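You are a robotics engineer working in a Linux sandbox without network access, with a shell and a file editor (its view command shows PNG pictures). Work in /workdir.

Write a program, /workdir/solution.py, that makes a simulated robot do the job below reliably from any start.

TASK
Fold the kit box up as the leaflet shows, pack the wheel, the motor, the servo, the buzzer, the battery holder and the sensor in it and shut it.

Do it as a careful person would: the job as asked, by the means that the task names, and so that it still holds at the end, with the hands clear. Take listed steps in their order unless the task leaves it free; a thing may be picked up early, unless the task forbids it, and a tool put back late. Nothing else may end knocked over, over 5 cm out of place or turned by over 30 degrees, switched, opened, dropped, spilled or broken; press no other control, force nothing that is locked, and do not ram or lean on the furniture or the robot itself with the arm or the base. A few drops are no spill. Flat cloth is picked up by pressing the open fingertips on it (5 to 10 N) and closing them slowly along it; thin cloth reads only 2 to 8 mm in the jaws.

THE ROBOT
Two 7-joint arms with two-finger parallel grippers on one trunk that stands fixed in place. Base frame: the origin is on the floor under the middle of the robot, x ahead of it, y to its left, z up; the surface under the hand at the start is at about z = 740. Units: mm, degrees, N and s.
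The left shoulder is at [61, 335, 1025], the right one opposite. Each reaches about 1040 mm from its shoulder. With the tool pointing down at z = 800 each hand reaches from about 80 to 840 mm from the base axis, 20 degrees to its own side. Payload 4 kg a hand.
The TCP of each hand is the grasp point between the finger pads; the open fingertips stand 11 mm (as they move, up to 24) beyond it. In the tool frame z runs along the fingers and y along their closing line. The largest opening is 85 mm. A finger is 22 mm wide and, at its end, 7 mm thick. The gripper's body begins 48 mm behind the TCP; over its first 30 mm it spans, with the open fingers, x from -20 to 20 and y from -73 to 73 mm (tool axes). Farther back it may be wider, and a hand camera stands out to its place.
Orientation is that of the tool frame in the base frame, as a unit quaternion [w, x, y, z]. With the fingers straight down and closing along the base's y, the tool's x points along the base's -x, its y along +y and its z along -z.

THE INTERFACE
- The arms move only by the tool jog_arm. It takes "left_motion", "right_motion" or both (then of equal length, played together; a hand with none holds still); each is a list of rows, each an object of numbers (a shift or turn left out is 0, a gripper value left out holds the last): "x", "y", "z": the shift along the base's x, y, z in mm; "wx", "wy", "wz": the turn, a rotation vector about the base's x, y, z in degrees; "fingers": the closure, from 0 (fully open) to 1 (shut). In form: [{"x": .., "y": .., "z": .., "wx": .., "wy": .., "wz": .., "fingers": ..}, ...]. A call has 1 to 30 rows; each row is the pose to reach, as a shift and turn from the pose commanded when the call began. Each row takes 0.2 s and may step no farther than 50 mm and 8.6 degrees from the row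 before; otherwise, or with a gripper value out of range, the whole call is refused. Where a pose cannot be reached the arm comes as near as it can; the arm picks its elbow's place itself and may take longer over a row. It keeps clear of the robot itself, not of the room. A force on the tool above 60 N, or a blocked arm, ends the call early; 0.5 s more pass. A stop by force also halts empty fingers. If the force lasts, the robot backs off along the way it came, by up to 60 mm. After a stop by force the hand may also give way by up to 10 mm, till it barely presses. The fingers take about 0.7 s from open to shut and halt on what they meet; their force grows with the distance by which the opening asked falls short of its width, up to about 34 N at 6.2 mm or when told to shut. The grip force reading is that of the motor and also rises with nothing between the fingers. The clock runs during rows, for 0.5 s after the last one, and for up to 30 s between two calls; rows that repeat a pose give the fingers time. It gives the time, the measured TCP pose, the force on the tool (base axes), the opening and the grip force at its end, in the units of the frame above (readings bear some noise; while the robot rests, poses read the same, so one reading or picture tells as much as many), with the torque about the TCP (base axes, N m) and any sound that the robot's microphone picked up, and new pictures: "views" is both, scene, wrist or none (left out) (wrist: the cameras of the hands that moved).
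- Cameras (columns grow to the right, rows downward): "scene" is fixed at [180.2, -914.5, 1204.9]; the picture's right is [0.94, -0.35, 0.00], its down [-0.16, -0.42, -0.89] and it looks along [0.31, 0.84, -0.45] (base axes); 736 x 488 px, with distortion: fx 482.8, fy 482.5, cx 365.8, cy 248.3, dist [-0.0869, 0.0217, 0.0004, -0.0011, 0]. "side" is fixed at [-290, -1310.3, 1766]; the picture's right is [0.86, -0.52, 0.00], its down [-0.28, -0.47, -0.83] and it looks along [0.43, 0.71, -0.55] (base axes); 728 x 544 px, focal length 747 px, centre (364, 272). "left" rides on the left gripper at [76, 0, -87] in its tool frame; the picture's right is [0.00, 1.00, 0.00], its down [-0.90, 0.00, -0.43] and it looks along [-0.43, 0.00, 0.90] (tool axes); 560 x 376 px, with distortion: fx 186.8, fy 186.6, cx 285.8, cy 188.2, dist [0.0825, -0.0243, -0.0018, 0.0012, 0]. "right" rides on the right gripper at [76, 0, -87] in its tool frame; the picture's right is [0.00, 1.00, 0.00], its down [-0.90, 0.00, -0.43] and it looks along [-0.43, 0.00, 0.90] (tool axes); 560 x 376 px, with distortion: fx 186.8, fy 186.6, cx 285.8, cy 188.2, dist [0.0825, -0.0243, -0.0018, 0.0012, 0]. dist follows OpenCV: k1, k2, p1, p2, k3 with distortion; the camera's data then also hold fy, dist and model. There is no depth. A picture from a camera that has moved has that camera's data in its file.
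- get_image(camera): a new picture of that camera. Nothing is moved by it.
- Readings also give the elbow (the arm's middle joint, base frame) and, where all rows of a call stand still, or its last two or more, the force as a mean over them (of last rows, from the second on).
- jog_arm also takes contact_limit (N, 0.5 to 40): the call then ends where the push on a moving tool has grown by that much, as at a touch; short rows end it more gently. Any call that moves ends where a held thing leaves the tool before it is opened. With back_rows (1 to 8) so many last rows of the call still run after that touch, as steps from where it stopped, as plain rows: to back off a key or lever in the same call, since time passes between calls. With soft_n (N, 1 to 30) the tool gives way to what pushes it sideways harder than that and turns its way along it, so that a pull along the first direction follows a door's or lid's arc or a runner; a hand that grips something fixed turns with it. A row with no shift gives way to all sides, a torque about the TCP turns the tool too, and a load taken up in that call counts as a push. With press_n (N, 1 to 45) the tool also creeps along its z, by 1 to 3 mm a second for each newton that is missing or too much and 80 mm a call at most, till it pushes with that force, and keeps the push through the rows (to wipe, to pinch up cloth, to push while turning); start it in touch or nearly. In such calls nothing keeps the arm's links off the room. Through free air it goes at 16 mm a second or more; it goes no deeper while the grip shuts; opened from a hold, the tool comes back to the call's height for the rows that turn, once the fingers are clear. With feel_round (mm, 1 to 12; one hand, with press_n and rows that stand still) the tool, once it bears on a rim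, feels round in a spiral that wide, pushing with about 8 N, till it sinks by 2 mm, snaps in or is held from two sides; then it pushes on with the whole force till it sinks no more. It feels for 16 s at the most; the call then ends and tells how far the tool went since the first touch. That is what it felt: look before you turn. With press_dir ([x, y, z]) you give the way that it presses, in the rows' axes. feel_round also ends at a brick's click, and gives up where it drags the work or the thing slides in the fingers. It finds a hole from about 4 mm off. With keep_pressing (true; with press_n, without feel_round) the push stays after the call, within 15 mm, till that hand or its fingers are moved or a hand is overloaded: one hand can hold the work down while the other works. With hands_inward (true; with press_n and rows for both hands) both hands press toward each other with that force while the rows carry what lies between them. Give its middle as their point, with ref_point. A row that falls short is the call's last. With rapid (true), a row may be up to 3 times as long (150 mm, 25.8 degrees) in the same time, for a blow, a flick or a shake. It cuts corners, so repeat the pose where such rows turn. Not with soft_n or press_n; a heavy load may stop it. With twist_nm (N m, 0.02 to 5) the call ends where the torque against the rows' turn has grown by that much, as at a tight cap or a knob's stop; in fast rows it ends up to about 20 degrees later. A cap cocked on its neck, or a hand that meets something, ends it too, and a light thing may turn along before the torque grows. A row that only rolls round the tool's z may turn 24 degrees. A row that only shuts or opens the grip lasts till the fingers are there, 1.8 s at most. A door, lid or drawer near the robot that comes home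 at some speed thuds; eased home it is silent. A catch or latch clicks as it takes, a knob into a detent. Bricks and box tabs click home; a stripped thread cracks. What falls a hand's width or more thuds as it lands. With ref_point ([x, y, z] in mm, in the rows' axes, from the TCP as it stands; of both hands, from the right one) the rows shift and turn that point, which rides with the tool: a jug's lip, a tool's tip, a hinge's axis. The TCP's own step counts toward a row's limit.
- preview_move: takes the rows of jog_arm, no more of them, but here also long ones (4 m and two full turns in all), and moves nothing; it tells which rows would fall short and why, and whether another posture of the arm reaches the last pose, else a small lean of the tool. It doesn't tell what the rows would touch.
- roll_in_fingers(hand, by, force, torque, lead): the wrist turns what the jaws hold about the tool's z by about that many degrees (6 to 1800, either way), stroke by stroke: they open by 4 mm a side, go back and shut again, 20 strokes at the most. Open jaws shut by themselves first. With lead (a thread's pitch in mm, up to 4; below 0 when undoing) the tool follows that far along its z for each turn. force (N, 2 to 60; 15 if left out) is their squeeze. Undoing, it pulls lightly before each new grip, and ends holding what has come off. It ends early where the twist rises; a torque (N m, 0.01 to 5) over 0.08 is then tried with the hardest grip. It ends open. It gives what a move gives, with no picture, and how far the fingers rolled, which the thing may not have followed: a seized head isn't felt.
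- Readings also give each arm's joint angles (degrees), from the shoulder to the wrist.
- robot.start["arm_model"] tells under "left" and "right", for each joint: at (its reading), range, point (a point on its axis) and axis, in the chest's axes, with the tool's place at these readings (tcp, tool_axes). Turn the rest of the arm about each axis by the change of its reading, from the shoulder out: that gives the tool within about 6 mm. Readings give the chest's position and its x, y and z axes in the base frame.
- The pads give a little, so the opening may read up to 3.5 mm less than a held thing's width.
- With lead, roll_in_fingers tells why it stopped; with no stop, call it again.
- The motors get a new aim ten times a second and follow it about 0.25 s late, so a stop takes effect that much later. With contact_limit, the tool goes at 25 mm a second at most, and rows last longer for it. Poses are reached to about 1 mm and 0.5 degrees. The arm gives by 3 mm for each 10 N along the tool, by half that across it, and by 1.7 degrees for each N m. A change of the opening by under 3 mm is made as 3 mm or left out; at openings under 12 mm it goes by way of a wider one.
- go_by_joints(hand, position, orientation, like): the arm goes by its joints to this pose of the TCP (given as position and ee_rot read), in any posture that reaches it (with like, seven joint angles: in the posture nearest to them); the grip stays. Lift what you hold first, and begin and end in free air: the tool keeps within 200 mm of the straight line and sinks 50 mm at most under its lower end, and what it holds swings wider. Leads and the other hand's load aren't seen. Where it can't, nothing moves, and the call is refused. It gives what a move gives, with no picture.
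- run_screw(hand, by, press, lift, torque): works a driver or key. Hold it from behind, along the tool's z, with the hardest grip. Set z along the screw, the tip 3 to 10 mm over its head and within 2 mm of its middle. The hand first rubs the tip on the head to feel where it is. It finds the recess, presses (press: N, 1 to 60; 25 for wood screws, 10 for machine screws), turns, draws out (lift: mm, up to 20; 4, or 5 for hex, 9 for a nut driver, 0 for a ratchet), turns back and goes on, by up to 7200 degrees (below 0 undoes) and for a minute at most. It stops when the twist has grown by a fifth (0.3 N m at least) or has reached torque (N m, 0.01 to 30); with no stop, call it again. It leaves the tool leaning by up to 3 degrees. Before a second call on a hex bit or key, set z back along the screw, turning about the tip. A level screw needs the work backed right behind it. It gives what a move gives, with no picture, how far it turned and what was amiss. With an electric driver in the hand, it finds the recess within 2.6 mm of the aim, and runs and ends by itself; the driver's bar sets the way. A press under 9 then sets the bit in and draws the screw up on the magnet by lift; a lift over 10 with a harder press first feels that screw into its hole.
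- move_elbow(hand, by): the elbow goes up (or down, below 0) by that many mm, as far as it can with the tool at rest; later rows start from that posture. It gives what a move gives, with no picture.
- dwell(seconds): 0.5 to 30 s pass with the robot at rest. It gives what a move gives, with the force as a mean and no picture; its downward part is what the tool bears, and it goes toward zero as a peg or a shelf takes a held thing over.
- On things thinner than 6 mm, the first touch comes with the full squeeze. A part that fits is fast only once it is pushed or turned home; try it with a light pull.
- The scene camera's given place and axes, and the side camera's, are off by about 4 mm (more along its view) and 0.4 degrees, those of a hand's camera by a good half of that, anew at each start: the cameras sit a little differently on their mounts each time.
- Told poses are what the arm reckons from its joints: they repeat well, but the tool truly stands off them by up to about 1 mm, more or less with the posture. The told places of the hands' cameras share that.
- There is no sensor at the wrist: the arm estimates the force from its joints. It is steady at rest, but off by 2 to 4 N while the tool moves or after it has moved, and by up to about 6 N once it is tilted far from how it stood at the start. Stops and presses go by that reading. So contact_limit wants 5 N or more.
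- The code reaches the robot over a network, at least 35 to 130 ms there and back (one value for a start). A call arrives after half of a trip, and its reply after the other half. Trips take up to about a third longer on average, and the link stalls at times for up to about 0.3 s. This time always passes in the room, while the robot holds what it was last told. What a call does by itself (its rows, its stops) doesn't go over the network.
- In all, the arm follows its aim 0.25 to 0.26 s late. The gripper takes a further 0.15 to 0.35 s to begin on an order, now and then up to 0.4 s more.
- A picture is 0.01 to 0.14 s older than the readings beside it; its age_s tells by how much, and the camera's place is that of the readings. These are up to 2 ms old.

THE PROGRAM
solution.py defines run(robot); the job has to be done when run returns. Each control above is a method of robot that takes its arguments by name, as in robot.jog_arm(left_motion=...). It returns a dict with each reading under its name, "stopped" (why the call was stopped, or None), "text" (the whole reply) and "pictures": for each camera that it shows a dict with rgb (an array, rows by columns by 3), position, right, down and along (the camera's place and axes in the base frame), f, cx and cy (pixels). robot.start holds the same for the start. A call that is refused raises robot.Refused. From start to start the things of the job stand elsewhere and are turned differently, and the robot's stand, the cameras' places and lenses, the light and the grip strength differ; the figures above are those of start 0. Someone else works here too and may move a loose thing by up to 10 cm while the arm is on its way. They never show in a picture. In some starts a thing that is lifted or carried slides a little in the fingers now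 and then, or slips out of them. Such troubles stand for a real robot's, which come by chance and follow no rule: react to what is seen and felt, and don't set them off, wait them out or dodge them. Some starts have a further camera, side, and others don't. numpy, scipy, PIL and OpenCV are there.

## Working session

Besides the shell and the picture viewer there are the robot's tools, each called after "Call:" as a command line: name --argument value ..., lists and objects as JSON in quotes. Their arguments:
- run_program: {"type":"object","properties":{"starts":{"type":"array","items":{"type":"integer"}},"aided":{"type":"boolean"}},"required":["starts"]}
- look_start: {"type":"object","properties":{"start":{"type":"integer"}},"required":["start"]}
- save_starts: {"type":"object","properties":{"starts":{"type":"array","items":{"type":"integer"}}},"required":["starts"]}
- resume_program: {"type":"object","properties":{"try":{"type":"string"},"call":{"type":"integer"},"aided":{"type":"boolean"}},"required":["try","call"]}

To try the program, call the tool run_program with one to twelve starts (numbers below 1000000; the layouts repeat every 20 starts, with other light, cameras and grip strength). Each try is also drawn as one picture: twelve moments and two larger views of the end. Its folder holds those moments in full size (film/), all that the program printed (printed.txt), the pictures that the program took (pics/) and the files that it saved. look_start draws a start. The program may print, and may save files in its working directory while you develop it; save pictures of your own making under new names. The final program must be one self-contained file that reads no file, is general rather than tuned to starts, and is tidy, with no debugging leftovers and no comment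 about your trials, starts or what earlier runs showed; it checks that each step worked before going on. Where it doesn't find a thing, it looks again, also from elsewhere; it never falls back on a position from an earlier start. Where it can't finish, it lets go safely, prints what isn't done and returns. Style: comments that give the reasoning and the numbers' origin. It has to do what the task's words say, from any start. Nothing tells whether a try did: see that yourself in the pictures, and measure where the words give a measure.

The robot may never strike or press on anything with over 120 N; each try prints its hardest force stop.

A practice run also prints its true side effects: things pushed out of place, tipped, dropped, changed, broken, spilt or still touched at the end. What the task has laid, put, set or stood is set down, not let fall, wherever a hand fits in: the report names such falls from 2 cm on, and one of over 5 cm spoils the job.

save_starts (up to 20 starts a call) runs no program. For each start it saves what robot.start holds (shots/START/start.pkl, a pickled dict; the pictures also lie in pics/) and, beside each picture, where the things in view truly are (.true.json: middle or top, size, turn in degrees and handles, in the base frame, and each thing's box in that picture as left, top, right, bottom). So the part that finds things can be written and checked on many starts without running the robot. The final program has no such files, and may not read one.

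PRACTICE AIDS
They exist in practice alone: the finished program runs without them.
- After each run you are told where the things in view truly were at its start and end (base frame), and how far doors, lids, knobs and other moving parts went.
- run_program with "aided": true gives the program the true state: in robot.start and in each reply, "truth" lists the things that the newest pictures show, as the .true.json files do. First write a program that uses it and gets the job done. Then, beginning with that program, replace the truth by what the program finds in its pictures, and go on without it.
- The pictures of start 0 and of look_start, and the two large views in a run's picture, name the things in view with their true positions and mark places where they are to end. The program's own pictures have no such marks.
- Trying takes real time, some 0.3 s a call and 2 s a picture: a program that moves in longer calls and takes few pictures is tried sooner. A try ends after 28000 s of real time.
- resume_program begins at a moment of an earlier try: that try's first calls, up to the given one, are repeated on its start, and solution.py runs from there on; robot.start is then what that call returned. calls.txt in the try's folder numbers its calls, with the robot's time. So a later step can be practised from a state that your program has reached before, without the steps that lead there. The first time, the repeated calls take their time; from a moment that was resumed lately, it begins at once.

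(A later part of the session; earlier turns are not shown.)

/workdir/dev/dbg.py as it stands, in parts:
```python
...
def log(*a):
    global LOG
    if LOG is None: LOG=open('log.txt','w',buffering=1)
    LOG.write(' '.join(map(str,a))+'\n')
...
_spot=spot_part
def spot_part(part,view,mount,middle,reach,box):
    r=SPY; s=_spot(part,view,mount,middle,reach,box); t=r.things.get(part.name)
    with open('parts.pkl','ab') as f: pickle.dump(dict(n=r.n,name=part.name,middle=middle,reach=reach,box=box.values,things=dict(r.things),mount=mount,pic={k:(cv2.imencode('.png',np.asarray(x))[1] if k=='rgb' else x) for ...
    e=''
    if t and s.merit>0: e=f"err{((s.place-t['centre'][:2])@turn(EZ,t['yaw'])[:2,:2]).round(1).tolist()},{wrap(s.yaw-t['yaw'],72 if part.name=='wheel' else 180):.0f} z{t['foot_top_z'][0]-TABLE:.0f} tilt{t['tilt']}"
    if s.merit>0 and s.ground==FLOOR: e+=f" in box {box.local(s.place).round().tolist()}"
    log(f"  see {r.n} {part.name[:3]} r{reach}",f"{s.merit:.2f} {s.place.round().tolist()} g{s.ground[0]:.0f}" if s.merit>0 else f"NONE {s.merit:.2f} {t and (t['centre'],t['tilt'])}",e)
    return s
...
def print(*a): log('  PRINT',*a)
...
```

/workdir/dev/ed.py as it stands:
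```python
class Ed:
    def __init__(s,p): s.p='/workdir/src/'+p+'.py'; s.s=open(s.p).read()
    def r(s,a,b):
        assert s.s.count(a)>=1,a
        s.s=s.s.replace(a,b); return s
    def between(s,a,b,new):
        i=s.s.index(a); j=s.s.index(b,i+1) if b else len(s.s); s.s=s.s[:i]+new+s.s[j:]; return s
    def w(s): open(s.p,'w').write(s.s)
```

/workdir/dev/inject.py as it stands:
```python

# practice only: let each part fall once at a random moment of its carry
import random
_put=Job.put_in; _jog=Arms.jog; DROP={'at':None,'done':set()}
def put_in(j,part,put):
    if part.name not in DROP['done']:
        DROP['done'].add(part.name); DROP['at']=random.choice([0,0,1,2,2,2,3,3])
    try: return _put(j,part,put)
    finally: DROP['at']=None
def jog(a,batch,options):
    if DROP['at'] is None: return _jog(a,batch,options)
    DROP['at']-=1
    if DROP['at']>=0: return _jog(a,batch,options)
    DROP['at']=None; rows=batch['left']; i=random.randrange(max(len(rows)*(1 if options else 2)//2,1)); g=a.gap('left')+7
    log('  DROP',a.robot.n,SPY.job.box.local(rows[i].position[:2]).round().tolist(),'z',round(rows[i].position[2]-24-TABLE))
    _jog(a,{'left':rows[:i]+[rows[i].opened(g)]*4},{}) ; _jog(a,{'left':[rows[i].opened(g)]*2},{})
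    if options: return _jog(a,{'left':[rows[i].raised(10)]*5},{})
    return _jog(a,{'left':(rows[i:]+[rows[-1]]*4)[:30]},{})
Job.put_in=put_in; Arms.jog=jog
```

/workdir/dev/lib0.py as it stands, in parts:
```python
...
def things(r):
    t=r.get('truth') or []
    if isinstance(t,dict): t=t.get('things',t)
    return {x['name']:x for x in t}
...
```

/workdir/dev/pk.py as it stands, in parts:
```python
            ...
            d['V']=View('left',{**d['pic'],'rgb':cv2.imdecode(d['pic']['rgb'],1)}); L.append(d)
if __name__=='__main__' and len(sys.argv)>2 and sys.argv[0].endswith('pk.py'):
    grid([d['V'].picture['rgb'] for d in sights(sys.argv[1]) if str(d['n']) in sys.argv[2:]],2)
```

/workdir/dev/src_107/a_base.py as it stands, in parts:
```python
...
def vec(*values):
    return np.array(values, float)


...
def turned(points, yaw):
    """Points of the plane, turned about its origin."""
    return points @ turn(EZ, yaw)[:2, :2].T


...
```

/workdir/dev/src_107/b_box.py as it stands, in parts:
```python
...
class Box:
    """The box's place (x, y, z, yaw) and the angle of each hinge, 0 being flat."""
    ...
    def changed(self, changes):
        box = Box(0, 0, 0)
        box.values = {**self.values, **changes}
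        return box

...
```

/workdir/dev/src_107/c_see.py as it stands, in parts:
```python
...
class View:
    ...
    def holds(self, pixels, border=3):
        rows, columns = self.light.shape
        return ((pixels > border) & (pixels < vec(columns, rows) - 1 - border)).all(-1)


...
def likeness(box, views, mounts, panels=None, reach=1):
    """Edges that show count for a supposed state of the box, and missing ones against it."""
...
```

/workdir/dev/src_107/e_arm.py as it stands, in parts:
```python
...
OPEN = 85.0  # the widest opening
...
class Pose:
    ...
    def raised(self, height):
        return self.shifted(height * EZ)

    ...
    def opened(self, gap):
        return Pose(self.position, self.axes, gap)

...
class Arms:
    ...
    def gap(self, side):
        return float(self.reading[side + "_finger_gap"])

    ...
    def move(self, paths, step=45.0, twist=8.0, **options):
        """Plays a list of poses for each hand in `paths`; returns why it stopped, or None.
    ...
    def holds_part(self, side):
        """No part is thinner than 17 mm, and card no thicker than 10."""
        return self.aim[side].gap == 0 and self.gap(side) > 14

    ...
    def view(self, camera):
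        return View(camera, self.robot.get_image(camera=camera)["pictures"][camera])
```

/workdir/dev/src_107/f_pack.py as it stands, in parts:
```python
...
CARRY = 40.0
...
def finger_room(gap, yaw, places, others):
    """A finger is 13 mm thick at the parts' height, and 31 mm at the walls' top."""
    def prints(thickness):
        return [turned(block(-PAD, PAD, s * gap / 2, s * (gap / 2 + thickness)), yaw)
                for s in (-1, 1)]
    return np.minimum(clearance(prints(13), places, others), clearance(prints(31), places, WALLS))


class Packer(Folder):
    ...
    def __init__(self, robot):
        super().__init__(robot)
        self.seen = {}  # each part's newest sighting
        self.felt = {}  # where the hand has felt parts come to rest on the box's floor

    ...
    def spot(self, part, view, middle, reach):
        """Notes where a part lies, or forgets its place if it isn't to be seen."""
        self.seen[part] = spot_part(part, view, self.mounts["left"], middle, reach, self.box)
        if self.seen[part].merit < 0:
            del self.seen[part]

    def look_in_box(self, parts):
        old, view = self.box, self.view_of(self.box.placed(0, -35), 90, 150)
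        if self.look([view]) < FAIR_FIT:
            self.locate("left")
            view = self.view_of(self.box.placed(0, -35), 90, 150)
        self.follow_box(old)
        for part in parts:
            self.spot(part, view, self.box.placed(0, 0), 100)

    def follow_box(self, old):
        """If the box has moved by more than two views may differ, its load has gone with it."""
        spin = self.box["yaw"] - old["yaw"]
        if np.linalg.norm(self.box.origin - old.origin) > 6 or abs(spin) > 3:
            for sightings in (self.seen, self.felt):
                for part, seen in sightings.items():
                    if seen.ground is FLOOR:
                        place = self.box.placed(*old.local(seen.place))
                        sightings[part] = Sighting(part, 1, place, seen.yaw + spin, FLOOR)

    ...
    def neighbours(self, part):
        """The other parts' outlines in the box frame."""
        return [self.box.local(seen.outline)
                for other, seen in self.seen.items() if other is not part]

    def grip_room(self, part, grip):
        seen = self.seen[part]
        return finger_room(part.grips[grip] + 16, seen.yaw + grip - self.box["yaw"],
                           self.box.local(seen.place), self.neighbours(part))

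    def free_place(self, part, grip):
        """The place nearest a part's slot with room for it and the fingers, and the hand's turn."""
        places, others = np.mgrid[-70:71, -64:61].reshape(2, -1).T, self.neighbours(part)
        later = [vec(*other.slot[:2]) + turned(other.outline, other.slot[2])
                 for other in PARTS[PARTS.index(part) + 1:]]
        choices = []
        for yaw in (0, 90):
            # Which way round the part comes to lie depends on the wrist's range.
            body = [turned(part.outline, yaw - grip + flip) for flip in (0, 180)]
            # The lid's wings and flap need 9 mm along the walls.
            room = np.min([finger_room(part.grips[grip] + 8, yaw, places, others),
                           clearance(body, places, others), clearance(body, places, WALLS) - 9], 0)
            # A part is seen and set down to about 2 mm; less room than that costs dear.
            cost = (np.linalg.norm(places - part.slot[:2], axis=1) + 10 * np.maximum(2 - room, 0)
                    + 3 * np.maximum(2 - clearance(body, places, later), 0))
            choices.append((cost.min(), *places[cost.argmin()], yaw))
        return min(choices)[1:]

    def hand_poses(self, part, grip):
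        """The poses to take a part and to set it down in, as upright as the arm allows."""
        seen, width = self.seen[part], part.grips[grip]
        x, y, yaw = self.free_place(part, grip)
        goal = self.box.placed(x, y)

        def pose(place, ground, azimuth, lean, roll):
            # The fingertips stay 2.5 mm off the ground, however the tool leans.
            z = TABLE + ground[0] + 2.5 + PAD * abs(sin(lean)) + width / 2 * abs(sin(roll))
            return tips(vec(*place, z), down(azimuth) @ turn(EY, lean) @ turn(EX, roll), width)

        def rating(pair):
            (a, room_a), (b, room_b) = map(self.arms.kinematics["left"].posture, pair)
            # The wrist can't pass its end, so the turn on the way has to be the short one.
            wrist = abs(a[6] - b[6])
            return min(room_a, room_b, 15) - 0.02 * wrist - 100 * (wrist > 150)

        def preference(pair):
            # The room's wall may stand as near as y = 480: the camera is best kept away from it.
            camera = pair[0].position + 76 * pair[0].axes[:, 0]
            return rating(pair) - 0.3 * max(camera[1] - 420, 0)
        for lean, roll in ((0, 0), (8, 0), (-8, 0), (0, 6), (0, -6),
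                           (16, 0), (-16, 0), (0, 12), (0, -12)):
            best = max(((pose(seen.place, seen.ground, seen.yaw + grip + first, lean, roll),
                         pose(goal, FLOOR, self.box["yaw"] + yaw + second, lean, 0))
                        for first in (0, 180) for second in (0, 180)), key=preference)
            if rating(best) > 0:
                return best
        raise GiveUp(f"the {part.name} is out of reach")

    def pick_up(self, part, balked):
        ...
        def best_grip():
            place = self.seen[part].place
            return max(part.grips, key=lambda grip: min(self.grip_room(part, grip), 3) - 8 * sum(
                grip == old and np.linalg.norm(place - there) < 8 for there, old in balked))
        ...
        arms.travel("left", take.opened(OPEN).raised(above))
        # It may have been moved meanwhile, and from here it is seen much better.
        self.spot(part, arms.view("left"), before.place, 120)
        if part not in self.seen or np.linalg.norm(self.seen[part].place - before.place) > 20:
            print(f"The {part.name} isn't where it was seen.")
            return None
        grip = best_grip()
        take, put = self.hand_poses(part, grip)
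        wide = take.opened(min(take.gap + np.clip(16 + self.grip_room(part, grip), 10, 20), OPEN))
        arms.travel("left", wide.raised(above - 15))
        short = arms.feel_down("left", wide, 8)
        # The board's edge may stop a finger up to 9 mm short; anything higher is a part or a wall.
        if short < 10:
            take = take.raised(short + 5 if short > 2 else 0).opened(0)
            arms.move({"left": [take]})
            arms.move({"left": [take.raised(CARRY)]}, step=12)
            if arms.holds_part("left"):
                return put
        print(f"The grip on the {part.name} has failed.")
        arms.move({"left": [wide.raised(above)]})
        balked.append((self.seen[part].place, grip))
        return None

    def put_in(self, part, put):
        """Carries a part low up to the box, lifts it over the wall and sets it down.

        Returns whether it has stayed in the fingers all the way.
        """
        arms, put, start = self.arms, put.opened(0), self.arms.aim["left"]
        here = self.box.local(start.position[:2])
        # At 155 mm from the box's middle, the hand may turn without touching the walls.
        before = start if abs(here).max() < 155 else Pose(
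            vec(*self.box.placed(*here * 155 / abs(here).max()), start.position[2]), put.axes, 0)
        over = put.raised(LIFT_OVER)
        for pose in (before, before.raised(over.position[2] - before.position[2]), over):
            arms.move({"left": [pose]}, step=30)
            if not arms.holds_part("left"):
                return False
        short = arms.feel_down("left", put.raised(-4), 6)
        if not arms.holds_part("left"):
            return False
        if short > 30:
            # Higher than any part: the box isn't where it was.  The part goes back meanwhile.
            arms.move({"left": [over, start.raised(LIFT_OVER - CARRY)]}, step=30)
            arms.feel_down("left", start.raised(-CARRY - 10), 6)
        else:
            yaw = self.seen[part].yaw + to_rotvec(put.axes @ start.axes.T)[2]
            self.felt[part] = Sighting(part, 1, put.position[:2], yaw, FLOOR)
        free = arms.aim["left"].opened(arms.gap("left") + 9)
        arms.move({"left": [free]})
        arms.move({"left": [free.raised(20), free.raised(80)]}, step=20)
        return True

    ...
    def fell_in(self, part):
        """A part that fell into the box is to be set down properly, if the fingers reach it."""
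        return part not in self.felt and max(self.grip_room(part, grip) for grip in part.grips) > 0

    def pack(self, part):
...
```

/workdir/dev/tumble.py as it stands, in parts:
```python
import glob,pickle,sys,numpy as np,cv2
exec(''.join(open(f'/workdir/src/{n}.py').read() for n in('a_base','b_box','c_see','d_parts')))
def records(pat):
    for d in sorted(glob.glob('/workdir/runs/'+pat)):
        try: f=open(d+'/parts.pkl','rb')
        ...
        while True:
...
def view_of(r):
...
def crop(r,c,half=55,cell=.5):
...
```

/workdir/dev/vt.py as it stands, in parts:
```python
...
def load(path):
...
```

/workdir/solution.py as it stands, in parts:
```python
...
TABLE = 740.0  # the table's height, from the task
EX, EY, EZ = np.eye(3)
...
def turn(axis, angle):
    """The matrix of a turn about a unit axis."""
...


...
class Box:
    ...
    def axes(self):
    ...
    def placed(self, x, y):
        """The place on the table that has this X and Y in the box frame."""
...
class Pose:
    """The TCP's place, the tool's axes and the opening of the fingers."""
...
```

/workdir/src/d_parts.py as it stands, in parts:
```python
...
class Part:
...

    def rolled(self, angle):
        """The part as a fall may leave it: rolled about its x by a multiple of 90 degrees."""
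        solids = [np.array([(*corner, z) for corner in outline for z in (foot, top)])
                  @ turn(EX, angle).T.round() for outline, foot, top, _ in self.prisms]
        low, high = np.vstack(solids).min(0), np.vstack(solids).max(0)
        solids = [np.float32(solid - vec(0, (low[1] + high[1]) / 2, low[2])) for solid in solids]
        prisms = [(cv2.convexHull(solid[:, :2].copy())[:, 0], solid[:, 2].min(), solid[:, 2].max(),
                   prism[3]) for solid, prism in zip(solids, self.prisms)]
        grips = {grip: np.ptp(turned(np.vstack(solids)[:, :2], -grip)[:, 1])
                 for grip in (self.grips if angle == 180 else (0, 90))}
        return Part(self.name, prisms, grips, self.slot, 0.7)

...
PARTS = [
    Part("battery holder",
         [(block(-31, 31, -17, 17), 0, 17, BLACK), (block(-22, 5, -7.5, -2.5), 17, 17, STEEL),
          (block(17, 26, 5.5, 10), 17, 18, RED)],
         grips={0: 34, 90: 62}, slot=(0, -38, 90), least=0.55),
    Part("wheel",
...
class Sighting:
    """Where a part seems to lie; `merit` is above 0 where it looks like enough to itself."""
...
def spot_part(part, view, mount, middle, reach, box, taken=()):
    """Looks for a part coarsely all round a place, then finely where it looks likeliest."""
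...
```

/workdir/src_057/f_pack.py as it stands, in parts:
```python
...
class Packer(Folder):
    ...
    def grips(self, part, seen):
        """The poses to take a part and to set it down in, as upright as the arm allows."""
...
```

View /tmp/t.png

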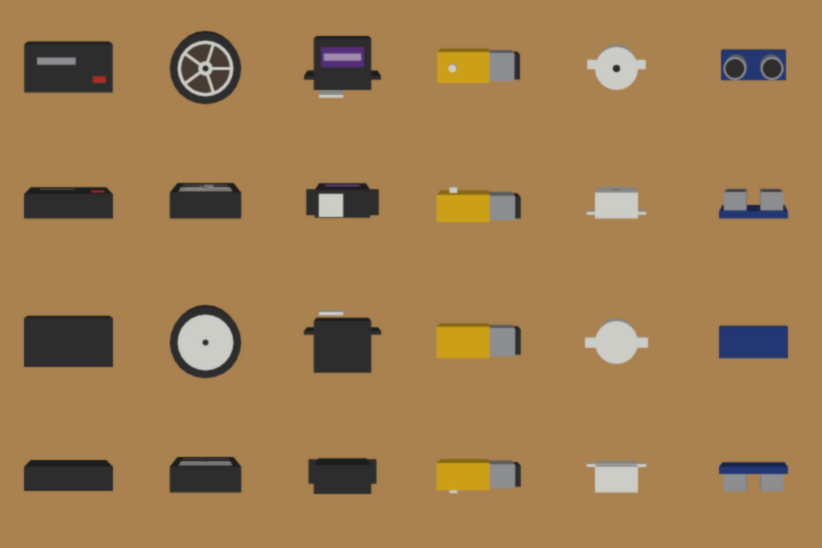

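```bash
cd /workdir && cat > dev/tum_eval.py <<'E'
exec(open('/workdir/dev/tumble.py').read())
import time
from multiprocessing import Pool
cv2.setNumThreads(1)
P={p.name:p for p in PARTS}; SH={n:[p]+[p.rolled(a) for a in(90,180,270)] for n,p in P.items()}
def box_of(r): return Box(0,0,0).changed(r['box'])
def others(r,n=None): return [vec(*t['centre'][:2]) for k,t in r['things'].items() if k in P and k!=n]
def pos(r):
    n=r['name']; t=r['things'][n]; v=view_of(r); t0=time.time()
    S=[spot_part(q,v,r['mount'],r['middle'],r['reach'],box_of(r),others(r,n) if i else ()) for i,q in enumerate(SH[n])]
    return f"{r['run'][-7:]} {r['n']} {n[:3]} r{r['reach']} tilt{t['tilt']} "+' '.join(f"{s.merit+s.shape.least:.2f}/{np.linalg.norm(s.place-t['centre'][:2]):.0f}" for s in S)+f" {time.time()-t0:.1f}s"
def neg(r):
    v=view_of(r); out=[]
    for n in P:
        for i,q in enumerate(SH[n][1:]):
            s=spot_part(q,v,r['mount'],r['middle'],r['reach'],box_of(r),others(r))
            out.append((n,i,s.merit+q.least,r['run'],r['n'],r['reach'],s.place))
    return out
if __name__=='__main__':
  with Pool(2) as pool:
    if sys.argv[1]=='pos':
        R=[];seen={}
        for r in records(sys.argv[2]):
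            t=r['things'].get(r['name'])
            if t and t['tilt']>8 and np.linalg.norm(r['middle']-t['centre'][:2])<r['reach'] and crop(r,t['centre'])[1]:
                key=(r['run'],r['name'],t['tilt'],tuple(np.round(vec(*t['centre'])/10)),r['reach'],tuple(np.round(r['middle']/30)))
                if key not in seen: seen[key]=1; R.append(r)
        for l in pool.imap(pos,R): print(l)
    else:
        R=list({(r['run'],r['n']):r for r in records(sys.argv[2]) if sum(k in P for k in r['things'])==6}.values()); np.random.seed(0); np.random.shuffle(R)
        R=sum([[r for r in R if r['reach']==k][:int(sys.argv[3])] for k in(100,120,280)],[])
        O=sum(pool.map(neg,R),[]); pickle.dump(O,open('/tmp/neg.pkl','wb'))
        for n in P:
            for i in range(3): print(n[:3],90*(i+1),*[f"r{k}:"+','.join(f"{x:.2f}" for x in np.percentile([o[2] for o in O if o[:2]==(n,i) and o[5]==k],[50,90,100])) for k in(100,120,280)])
E
python3 dev/tum_eval.py pos '*'; time python3 dev/tum_eval.py neg '10[26]*' 15
```

```text
_start4 384 mot r280 tilt174 0.88/3 0.92/5 0.92/4 0.91/4 23.9s
_start4 387 mot r120 tilt174 0.93/2 0.94/2 0.95/0 0.94/2 14.0s
_start4 403 mot r280 tilt174 0.89/2 0.93/25 0.93/2 0.93/3 21.9s
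_start4 406 mot r120 tilt174 0.92/1 0.94/3 0.96/2 0.94/3 11.7s
_start4 421 mot r100 tilt174 0.91/1 0.93/2 0.95/1 0.93/2 6.2s
_start8 385 mot r100 tilt160 0.88/2 0.90/4 0.93/2 0.91/1 5.8s
start37 412 ser r280 tilt9 0.84/11 0.23/182 0.64/218 0.57/189 21.7s
start37 415 ser r120 tilt9 0.82/12 0.21/132 0.40/122 0.60/125 12.4s
start37 435 ser r280 tilt9 0.84/10 0.30/190 0.63/219 0.58/187 23.6s
start37 438 ser r120 tilt9 0.82/11 0.22/129 0.40/121 0.60/126 13.0s
start37 642 ser r280 tilt9 0.84/10 0.30/177 0.63/208 0.58/180 25.4s
start37 645 ser r120 tilt9 0.80/11 0.29/119 0.41/22 0.62/128 13.8s
tart400 443 whe r280 tilt16 0.57/5 0.47/176 0.66/5 0.47/176 26.7s
tart400 446 whe r280 tilt16 0.68/1 0.58/303 0.56/4 0.58/303 26.7s
tart400 449 whe r120 tilt16 0.63/1 0.47/95 0.50/3 0.47/95 17.0s
tart404 392 whe r100 tilt158 0.59/3 0.33/19 0.87/3 0.34/19 9.2s
tart404 398 whe r280 tilt158 0.59/2 0.41/394 0.79/2 0.41/394 25.0s
tart404 407 whe r280 tilt158 0.56/2 0.36/97 0.84/2 0.36/97 19.8s
tart406 481 buz r100 tilt90 0.71/2 0.78/1 0.72/1 0.78/1 6.9s
tart406 484 buz r120 tilt90 0.58/3 0.63/5 0.62/3 0.63/5 8.2s
tart406 490 buz r280 tilt90 0.42/178 0.50/338 0.50/177 0.50/338 22.5s
tart406 499 buz r280 tilt90 0.68/3 0.71/2 0.69/2 0.71/2 16.0s
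tart409 468 mot r100 tilt77 0.88/3 0.92/6 0.93/4 0.93/2 7.4s
tart409 521 sen r100 tilt180 0.73/2 0.69/1 0.94/1 0.69/1 7.2s
tart413 445 ser r100 tilt180 0.32/95 0.42/8 0.73/3 0.53/99 7.2s
tart413 451 ser r280 tilt180 0.44/396 0.59/321 0.67/3 0.51/53 24.8s
tart413 460 ser r280 tilt180 0.33/96 0.44/92 0.86/1 0.63/4 16.9s
tart415 373 bat r100 tilt180 0.68/2 0.66/7 0.92/2 0.66/7 7.0s
tart415 376 bat r120 tilt180 0.66/2 0.56/3 0.89/2 0.56/3 9.2s
tart415 391 bat r100 tilt180 0.64/2 0.56/8 0.87/2 0.56/8 7.5s
tart415 520 buz r280 tilt180 0.69/1 0.76/6 0.94/1 0.76/6 25.1s
tart415 523 buz r120 tilt180 0.63/2 0.71/4 0.88/1 0.71/4 14.5s
tart418 423 ser r280 tilt90 0.46/158 0.71/9 0.66/110 0.63/5 23.6s
tart418 426 ser r280 tilt90 0.42/155 0.93/1 0.67/301 0.59/121 25.8s
tart418 429 ser r280 tilt90 0.43/156 0.41/148 0.62/477 0.63/7 23.7s
tart418 432 ser r280 tilt90 0.43/161 0.84/1 0.61/341 0.57/306 22.9s
Still running in the background as job /tmp/bash_jobs.1000/f06e082ce2df (pid 15567).
```

```bash
tail -18 /tmp/bash_jobs.1000/f06e082ce2df/stdout; cd /workdir; python3 - <<'E'
exec(open('/workdir/dev/tumble.py').read())
O=sorted(pickle.load(open('/tmp/neg.pkl','rb')),key=lambda o:-o[2]); R={(r['run'],r['n']):r for r in records('10[26]*')}
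ims=[]; done=set()
for n,i,s,run,c,reach,place in O:
    key=(run,c,tuple(np.round(place/30)))
    if key in done: continue
    done.add(key); im,_=crop(R[run,c],[*place,760],70,.7); cv2.putText(im,f"{n[:3]}{90*(i+1)} r{reach} {s:.2f}",(2,14),0,.45,(0,255,255),1); ims.append(im)
    if len(ims)==18: break
cv2.imwrite('/tmp/t.png',np.vstack([np.hstack(ims[i:i+6]) for i in range(0,len(ims),6)]))
E
```

```text
bat 90 r100:0.46,0.50,0.56 r120:0.53,0.60,0.70 r280:0.47,0.60,0.65
bat 180 r100:0.34,0.47,0.50 r120:0.41,0.45,0.46 r280:0.57,0.64,0.65
bat 270 r100:0.46,0.49,0.56 r120:0.52,0.60,0.70 r280:0.47,0.59,0.65
whe 90 r100:0.32,0.36,0.37 r120:0.51,0.63,0.72 r280:0.47,0.54,0.56
whe 180 r100:0.17,0.23,0.26 r120:0.26,0.31,0.35 r280:0.31,0.51,0.64
whe 270 r100:0.32,0.36,0.37 r120:0.51,0.66,0.72 r280:0.46,0.52,0.55
ser 90 r100:0.39,0.49,0.49 r120:0.33,0.47,0.51 r280:0.30,0.63,0.67
ser 180 r100:0.39,0.44,0.53 r120:0.51,0.57,0.58 r280:0.61,0.69,0.70
ser 270 r100:0.41,0.50,0.55 r120:0.55,0.67,0.71 r280:0.56,0.63,0.66
mot 90 r100:0.51,0.89,0.90 r120:0.65,0.77,0.87 r280:0.66,0.70,0.71
mot 180 r100:0.52,0.89,0.90 r120:0.64,0.78,0.87 r280:0.66,0.70,0.72
mot 270 r100:0.51,0.89,0.90 r120:0.64,0.77,0.87 r280:0.65,0.70,0.72
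buz 90 r100:0.38,0.44,0.47 r120:0.51,0.54,0.58 r280:0.48,0.50,0.61
buz 180 r100:0.26,0.41,0.41 r120:0.41,0.53,0.57 r280:0.46,0.63,0.67
buz 270 r100:0.38,0.44,0.47 r120:0.51,0.54,0.58 r280:0.48,0.50,0.61
sen 90 r100:0.37,0.46,0.49 r120:0.55,0.62,0.63 r280:0.50,0.53,0.58
sen 180 r100:0.25,0.35,0.36 r120:0.43,0.49,0.51 r280:0.40,0.48,0.55
sen 270 r100:0.37,0.46,0.49 r120:0.55,0.62,0.63 r280:0.50,0.53,0.58
```

View /tmp/t.png

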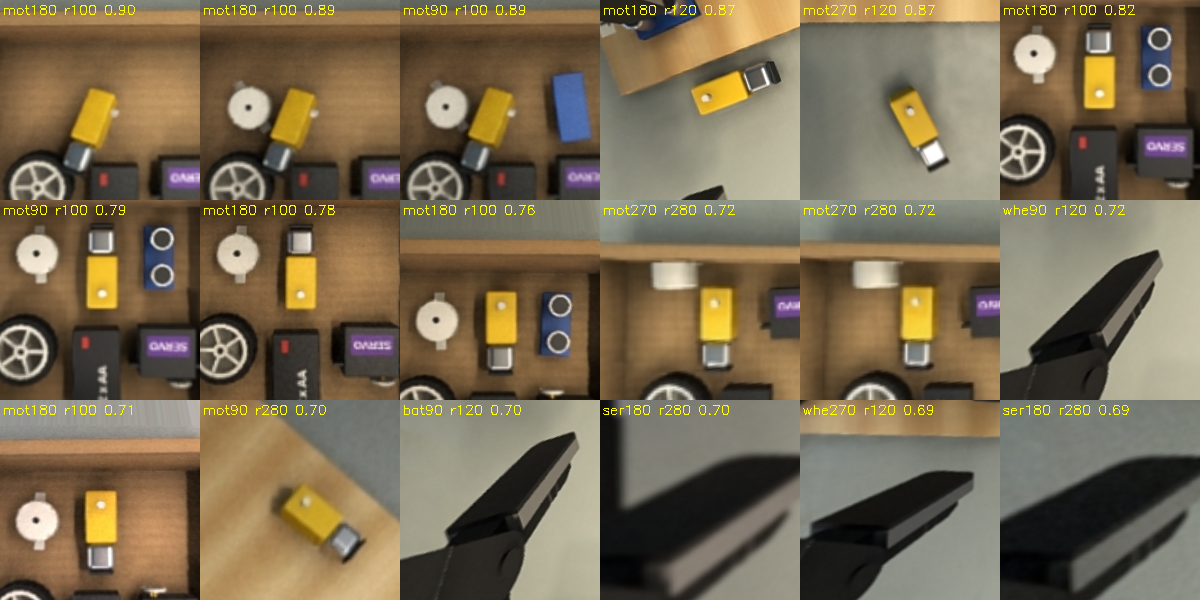

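```bash
cd /workdir; python3 - <<'E'
exec(open('/workdir/dev/tumble.py').read())
ims=[]; done=set()
for r in records('10[26]*'):
    if r['reach']==120 and r['run'] not in done and len(ims)<4 and hash(r['run'])%2:
        done.add(r['run']); v=view_of(r); p=v.picture; im=np.asarray(p['rgb'])[...,::-1].copy()
        px=np.stack(np.meshgrid(np.arange(560),np.arange(376)),-1)
        x,y=np.moveaxis((px-(p['cx'],p['cy']))/p['f'],-1,0); x=abs(x)
        m=(y>0.15+0.6*(x-0.4))&(y<0.3+2.2*(x-0.36))&(x>.33)
        im[m]=im[m]*.6+(0,0,90); ims.append(im); print(p['f'],p['cx'],p['cy'])
cv2.imwrite('/tmp/t.png',np.vstack([np.hstack(ims[:2]),np.hstack(ims[2:4])]))
E
```

```text
186.8 285.8 188.2
186.8 285.8 188.2
186.8 285.8 188.2
186.8 285.8 188.2
```

View /tmp/t.png

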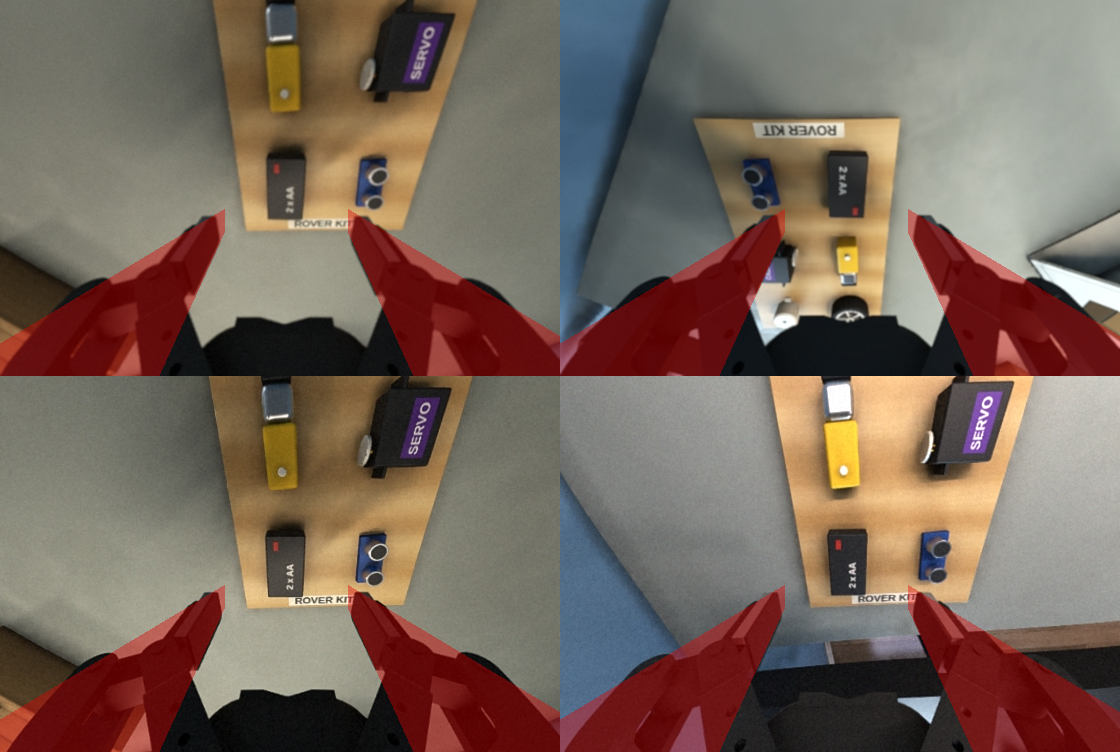

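```bash
cd /workdir && python3 - <<'E'
import sys; sys.path.insert(0,'dev')
from ed import Ed
e=Ed('c_see')
e.r('''        return ((pixels > border) & (pixels < vec(columns, rows) - 1 - border)).all(-1)
''','''        return ((pixels > border) & (pixels < vec(columns, rows) - 1 - border)).all(-1)

    def shows_hand(self, pixels):
        """Where a hand's camera sees its own open fingers and their base, measured on a picture."""
        aside = abs(pixels[..., 0] - self.picture["cx"]) / self.picture["f"]
        below = (pixels[..., 1] - self.picture["cy"]) / self.picture["f"]
        return (aside > 0.34) & (below > 0.6 * aside - 0.11) | (below > 0.66)
''').w()
e=Ed('d_parts')
e.r('''        layers = [(z, turned(outline, yaw), [c * (1 if z == top else 0.65) for c in colour])
                  for outline, foot, top, colour in self.prisms
                  for z in np.linspace(top, foot, 1 + int((top - foot) / 2))]
        for z, corners, colour in sorted(layers, key=lambda layer: layer[0]):
            corners += (eye[:2] - corners) * (self.height - z) / (eye[2] - z)
''','''        layers = []
        for outline, foot, top, colour in self.prisms:
            corners = turned(outline, yaw)
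            layers += [(z, corners, [c * (1 if z == top else 0.65) for c in colour])
                       for z in np.linspace(top, foot, 1 + int((top - foot) / 2))]
        for z, corners, colour in sorted(layers, key=lambda layer: layer[0]):
            corners = corners + (eye[:2] - corners) * (self.height - z) / (eye[2] - z)
''')
e.r('''    within = view.holds(pixels, 12) & (np.hypot(x - middle[0], y - middle[1]) <= reach)
''','''    within = view.holds(pixels, 12) & ~view.shows_hand(pixels)
    within &= np.hypot(x - middle[0], y - middle[1]) <= reach
''').w()
E
python3 - <<'E'
exec(open('/workdir/dev/tumble.py').read())
import cProfile,pstats
cv2.setNumThreads(1)
r=next(r for r in records('106*') if r['reach']==280); v=view_of(r)
cProfile.run("spot_part(PARTS[2].rolled(180),v,r['mount'],r['middle'],280,Box(0,0,0).changed(r['box']))",'/tmp/p')
pstats.Stats('/tmp/p').sort_stats('tottime').print_stats(8)
E
```

```text
Sun Dec 27 15:06:37 2026    /tmp/p

         63318 function calls in 4.746 seconds

   Ordered by: internal time
   List reduced from 120 to 8 due to restriction <8>

   ncalls  tottime  percall  cumtime  percall filename:lineno(function)
      695    3.608    0.005    3.608    0.005 {filter2D}
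      733    0.230    0.000    0.230    0.000 {method 'reduce' of 'numpy.ufunc' objects}
      139    0.166    0.001    0.692    0.005 <string>:498(drawn)
      278    0.133    0.000    0.133    0.000 {distanceTransform}
      139    0.080    0.001    3.955    0.028 <string>:567(correlation)
      278    0.057    0.000    0.057    0.000 {resize}
     8896    0.057    0.000    0.057    0.000 {fillPoly}
```

```bash
cd /workdir && python3 - <<'E'
import sys; sys.path.insert(0,'dev')
from ed import Ed
e=Ed('f_pack')
e.r('''        self.felt = {}  # where''','''        self.handled = set()  # the parts that the fingers have gone down for
        self.felt = {}  # where''')
e.between('''        self.seen[part] = spot_part(''','''    def look_in_box''','''        seek = partial(spot_part, view=view, mount=self.mounts["left"], middle=middle, reach=reach,
                       box=self.box)
        found, last = [seek(part)], self.seen.pop(part, None)
        if part in self.handled and found[0].merit < 0.15:
            # It may have tumbled.  Its plain sides are like bits of the others, so skip those.
            taken = [seen.place for seen in self.seen.values()]
            found += [seek(part.rolled(angle), taken=taken) for angle in (90, 180, 270)]

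        def merit(seen):
            # A second sighting at the same place needs less likeness.
            return seen.merit + 0.08 * bool(last and np.linalg.norm(seen.place - last.place) < 12)
        if max(map(merit, found)) > 0:
            self.seen[part] = max(found, key=merit)

''')
e.r('''sightings[part] = Sighting(part, 1, place''','''sightings[part] = Sighting(seen.shape, 1, place''')
e.r('''finger_room(part.grips[grip] + 16,''','''finger_room(seen.shape.grips[grip] + 16,''')
e.r('''        places, others = np.mgrid[-70:71, -64:61].reshape(2, -1).T, self.neighbours(part)
''','''        places, others = np.mgrid[-70:71, -64:61].reshape(2, -1).T, self.neighbours(part)
        shape = self.seen[part].shape
''')
e.r('''body = [turned(part.outline, yaw - grip''','''body = [turned(shape.outline, yaw - grip''')
e.r('''finger_room(part.grips[grip] + 8,''','''finger_room(shape.grips[grip] + 8,''')
e.r('''        seen, width = self.seen[part], part.grips[grip]
''','''        seen, width = self.seen[part], self.seen[part].shape.grips[grip]
''')
e.r('''            place = self.seen[part].place
            return max(part.grips, key=''','''            place, grips = self.seen[part].place, self.seen[part].shape.grips
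            return max(grips, key=''')
e.r('''        wide = take.opened(min(take.gap + np.clip(16 + self.grip_room(part, grip), 10, 20), OPEN))
''','''        play = np.clip(16 + 2 * self.grip_room(part, grip), 8, 20)
        wide = take.opened(min(take.gap + play, OPEN))
        self.handled.add(part)
''')
e.r('''            arms.move({"left": [take]})
            arms.move({"left": [take.raised(CARRY)]}, step=12)
            if arms.holds_part("left"):
                return put
''','''            arms.move({"left": [take]})
            if arms.holds_part("left"):
                arms.move({"left": [take.raised(CARRY)]}, step=12)
            if arms.holds_part("left"):
                return put
''')
e.r('''Sighting(part, 1, put.position[:2]''','''Sighting(self.seen[part].shape, 1, put.position[:2]''')
e.r('''        return part not in self.felt and max(self.grip_room(part, grip) for grip in part.grips) > 0
''','''        # They need only open by half of the 8 mm a side that `grip_room` allows for.
        return part not in self.felt and any(self.grip_room(part, grip) > -4
                                             for grip in self.seen[part].shape.grips)
''')
e.w()
Ed('e_arm').r('''"""No part is thinner than 17 mm, and card no thicker than 10."""
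        return self.aim[side].gap == 0 and self.gap(side) > 14''','''"""No part is thinner than 17 mm, of which 3.5 may not show; no wall is over 10."""
        return self.aim[side].gap == 0 and self.gap(side) > 13''').w()
s=open('dev/tum_eval.py').read()
s=s.replace("""        for i,q in enumerate(SH[n][1:]):
""","""        for i,q in enumerate(SH[n][1:]):
            if n=='motor' or (i==2 and n!='servo'): continue
""").replace("for i in range(3): print(","for i in range(3):\n              if not(n=='motor' or (i==2 and n!='servo')): print(")
s=s.replace("R=sum([[r for r in R if r['reach']==k][:int(sys.argv[3])] for k in(100,120,280)],[])","R=sum([[r for r in R if r['reach']==k][:m] for k,m in((100,12),(120,16))],[])+list({(r['run'],tuple(r['middle'])):r for r in R if r['reach']==280 and '106' in r['run']}.values()); print(len(R))")
open('dev/tum_eval.py','w').write(s)
E
time python3 dev/tum_eval.py neg '10[26]*'
```

```text
Still running in the background as job /tmp/bash_jobs.1000/239635d4bd78 (pid 16070).
```

```bash
tail -18 /tmp/bash_jobs.1000/239635d4bd78/stdout; cd /workdir; python3 - <<'E'
exec(open('/workdir/dev/tumble.py').read())
O=sorted(pickle.load(open('/tmp/neg.pkl','rb')),key=lambda o:-o[2]); R={(r['run'],r['n']):r for r in records('10[26]*')}
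ims=[]; done=set()
for n,i,s,run,c,reach,place in O:
    key=(run,c,tuple(np.round(place/30)))
    if key in done: continue
    done.add(key); im,_=crop(R[run,c],[*place,760],70,.7); cv2.putText(im,f"{n[:3]}{90*(i+1)} r{reach} {s:.2f}",(2,14),0,.45,(0,255,255),1); ims.append(im)
    if len(ims)==12: break
cv2.imwrite('/tmp/t.png',np.vstack([np.hstack(ims[i:i+6]) for i in range(0,len(ims),6)]))
E
```

```text
56
bat 90 r100:0.47,0.50,0.56 r120:0.40,0.42,0.60 r280:0.43,0.55,0.58
bat 180 r100:0.36,0.49,0.50 r120:0.34,0.40,0.44 r280:0.43,0.57,0.61
whe 90 r100:0.32,0.34,0.36 r120:0.37,0.41,0.57 r280:0.42,0.49,0.63
whe 180 r100:0.14,0.22,0.24 r120:0.25,0.31,0.35 r280:0.27,0.52,0.64
ser 90 r100:0.39,0.41,0.49 r120:0.45,0.50,0.51 r280:0.40,0.61,0.67
ser 180 r100:0.39,0.45,0.53 r120:0.36,0.46,0.51 r280:0.49,0.59,0.61
ser 270 r100:0.43,0.51,0.55 r120:0.42,0.54,0.56 r280:0.43,0.56,0.62
buz 90 r100:0.34,0.43,0.44 r120:0.50,0.54,0.58 r280:0.52,0.67,0.71
buz 180 r100:0.23,0.40,0.41 r120:0.45,0.53,0.57 r280:0.53,0.65,0.67
sen 90 r100:0.40,0.46,0.49 r120:0.54,0.62,0.63 r280:0.51,0.57,0.65
sen 180 r100:0.21,0.31,0.36 r120:0.37,0.49,0.51 r280:0.44,0.51,0.57
```

View /tmp/t.png

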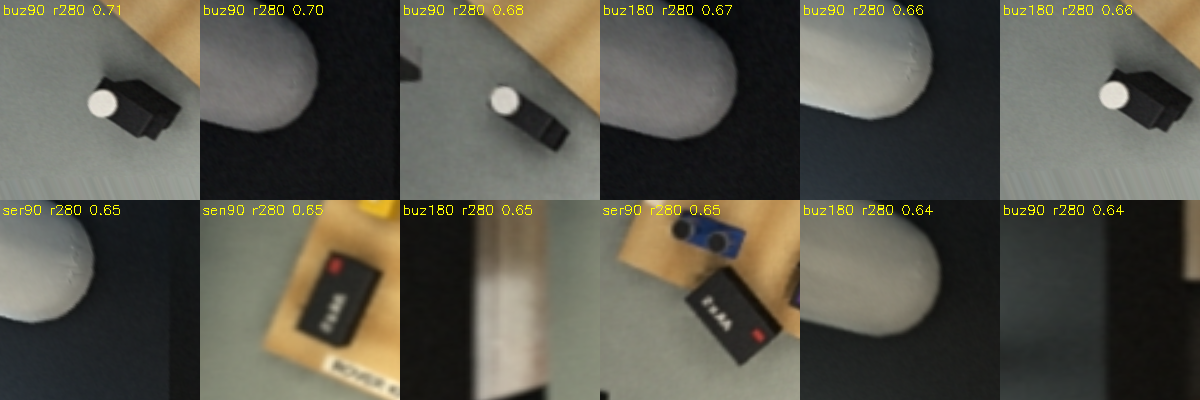

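```bash
cd /workdir && python3 - <<'E'
import sys; sys.path.insert(0,'dev')
from ed import Ed
e=Ed('d_parts')
e.r('def rolled(self, angle):','def rolled(self, angle, least):').r('self.slot, 0.7)','self.slot, least)').w()
e=Ed('f_pack')
e.r('''            found += [seek(part.rolled(angle), taken=taken) for angle in (90, 180, 270)]
''','''            # Other things score up to 0.63 in a near view, and up to 0.71 in a wide one.
            least = 0.66 if reach < 150 else 0.73
            found += [seek(part.rolled(angle, least), taken=taken) for angle in (90, 180, 270)]
''').w()
s=open('dev/dbg.py').read()
s=s.replace("""def spot_part(part,view,mount,middle,reach,box):
    r=SPY; s=_spot(part,view,mount,middle,reach,box); t=r.things.get(part.name)
""","""def spot_part(part,view,mount,middle,reach,box,taken=None):
    r=SPY; s=_spot(part,view,mount,middle,reach,box,taken or ()); t=r.things.get(part.name)
    if taken is not None:
        log(f"    rolled h{part.height:.0f} {s.merit+part.least:.2f} {s.place.round().tolist()} g{s.ground[0]:.0f}",'FOUND' if s.merit>0 else ''); return s
""")
open('dev/dbg.py','w').write(s)
s=open('dev/inject.py').read()
s=s.replace("""    if part.name not in DROP['done']:
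        DROP['done'].add(part.name); DROP['at']=random.choice([0,0,1,2,2,2,3,3])
""","""    if part.name not in DROP['done']:
        DROP['done'].add(part.name); u=random.random()
        if u<TUMBLE:
            a=j.arms; p=a.aim['left']; up=Pose(vec(*j.box.placed(random.uniform(-60,60),230),TABLE+110),p.axes,0); a.move({'left':[p.raised(50),up]})
            q=Pose(up.position,p.axes@turn(EX,random.choice([-48,48])),0); g=a.gap('left')+25
            log('  TUMBLE',a.robot.n); a.move({'left':[q]}); a.move({'left':[q.opened(min(g,85))]*5}); a.move({'left':[up.opened(0)]}); return False
        if u<TUMBLE+FALL: DROP['at']=random.choice([0,1,2,2,2,3])
""")+"TUMBLE=.2; FALL=.3\n"
open('dev/inject.py','w').write(s)
E
./mkd && cat dev/inject.py >> solution.py && cat sm
```

```text
#!/usr/bin/env python3
# brief of the logs: only what is unusual
import sys,glob,re
n=sys.argv[1] if len(sys.argv)>1 else sorted(glob.glob('/workdir/runs/*'))[-1].split('/')[-1][:3]
for d in sorted(glob.glob(f'/workdir/runs/{n}*')):
    print('===',d.split('/')[-1]); step=''; last=None; oor=0
    for l in open(d+'/log.txt'):
        l=l.rstrip(); show=True
        if l.startswith('#'):
            step=l.split()[1]; show='finished' in l
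        elif l.startswith('  look'):
            m=re.search(r'd\[(.*?)\]',l); dd=list(map(float,m.group(1).split(','))); m=re.search(r'err\[(.*?)\]',l); e=list(map(float,m.group(1).split(','))) if m else [0]*3
            q=float(re.search(r'q([\d.]+)',l).group(1)); pairs=[(int(a),int(b)) for a,b in re.findall(r'=(-?\d+)/(-?\d+)',l)]; un=re.findall(r'\((\S+) (-?\d+)\)',l)
            usual=dict(top=(88,96),inner=(83,92),flap=(-12,64),lid=(20,34),back=(10,48),front=(20,91)); odd=[k for k,v in un if not(k.startswith('ear') and (-32<=int(v)<=0 or 82<=int(v)<=91) or k in usual and usual[k][0]<=int(v)<=usual[k][1] or k.startswith('wing') and 85<=int(v)<=95)]
            show=max(abs(e[0]),abs(e[1]))>3.5 or abs(e[2])>1.3 or q<.55 or any(abs(a-b)>9 and not(b>150 or b in range(55,60)) for a,b in pairs) or odd or (max(map(abs,dd[:2]))>6 and step not in('room','far','near'))
            l=re.sub(r' \((\S+) (-?\d+)\)',lambda m:m.group(0) if m.group(1) in odd else '',l)
        elif 'hardest press' in l: show=False
        elif l.startswith('  outline'): show=float(re.search(r'\] ([\d.]+)',l).group(1))<.9
        elif l.startswith('  see'):
            m=re.search(r'r\d+ ([\d.]+) .*err\[(.*?)\]',l); show=not m or float(m.group(1))<.08 or max(abs(float(x)) for x in m.group(2).split(','))>5; l=re.sub(r"NONE \{.*'centre': (\[.*?\]).*'tilt': (\d+).*",r'NONE \1 tilt \2',l)
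        elif l.startswith('  gap'): show=abs(float(l.split()[2])-dict(bat=34,mot=22,buz=30,sen=22,whe=50,ser=42).get(step[5:],0))>1.5
        elif 'STOP' in l: show=not('held thing' in l and not step.startswith('pack') or 'as much as was asked' in l and re.search(r'row 1[6-9]',l))
        elif 'out of reach' in l:
            oor+=1; show=last!=step; last=step; l=re.sub(r'out of reach.*?\(row \d+:','OOR',l).replace(' (1 is at the shoulder)','')
        elif 'click, click' in l or 'clicks 2' in l or re.search(r'pinched 9\.[0-5]',l) or re.match(r'0\.[7-9]\d+ ',l): show=False
        if show: print(f'[{step}]',l.strip()[:170])
```

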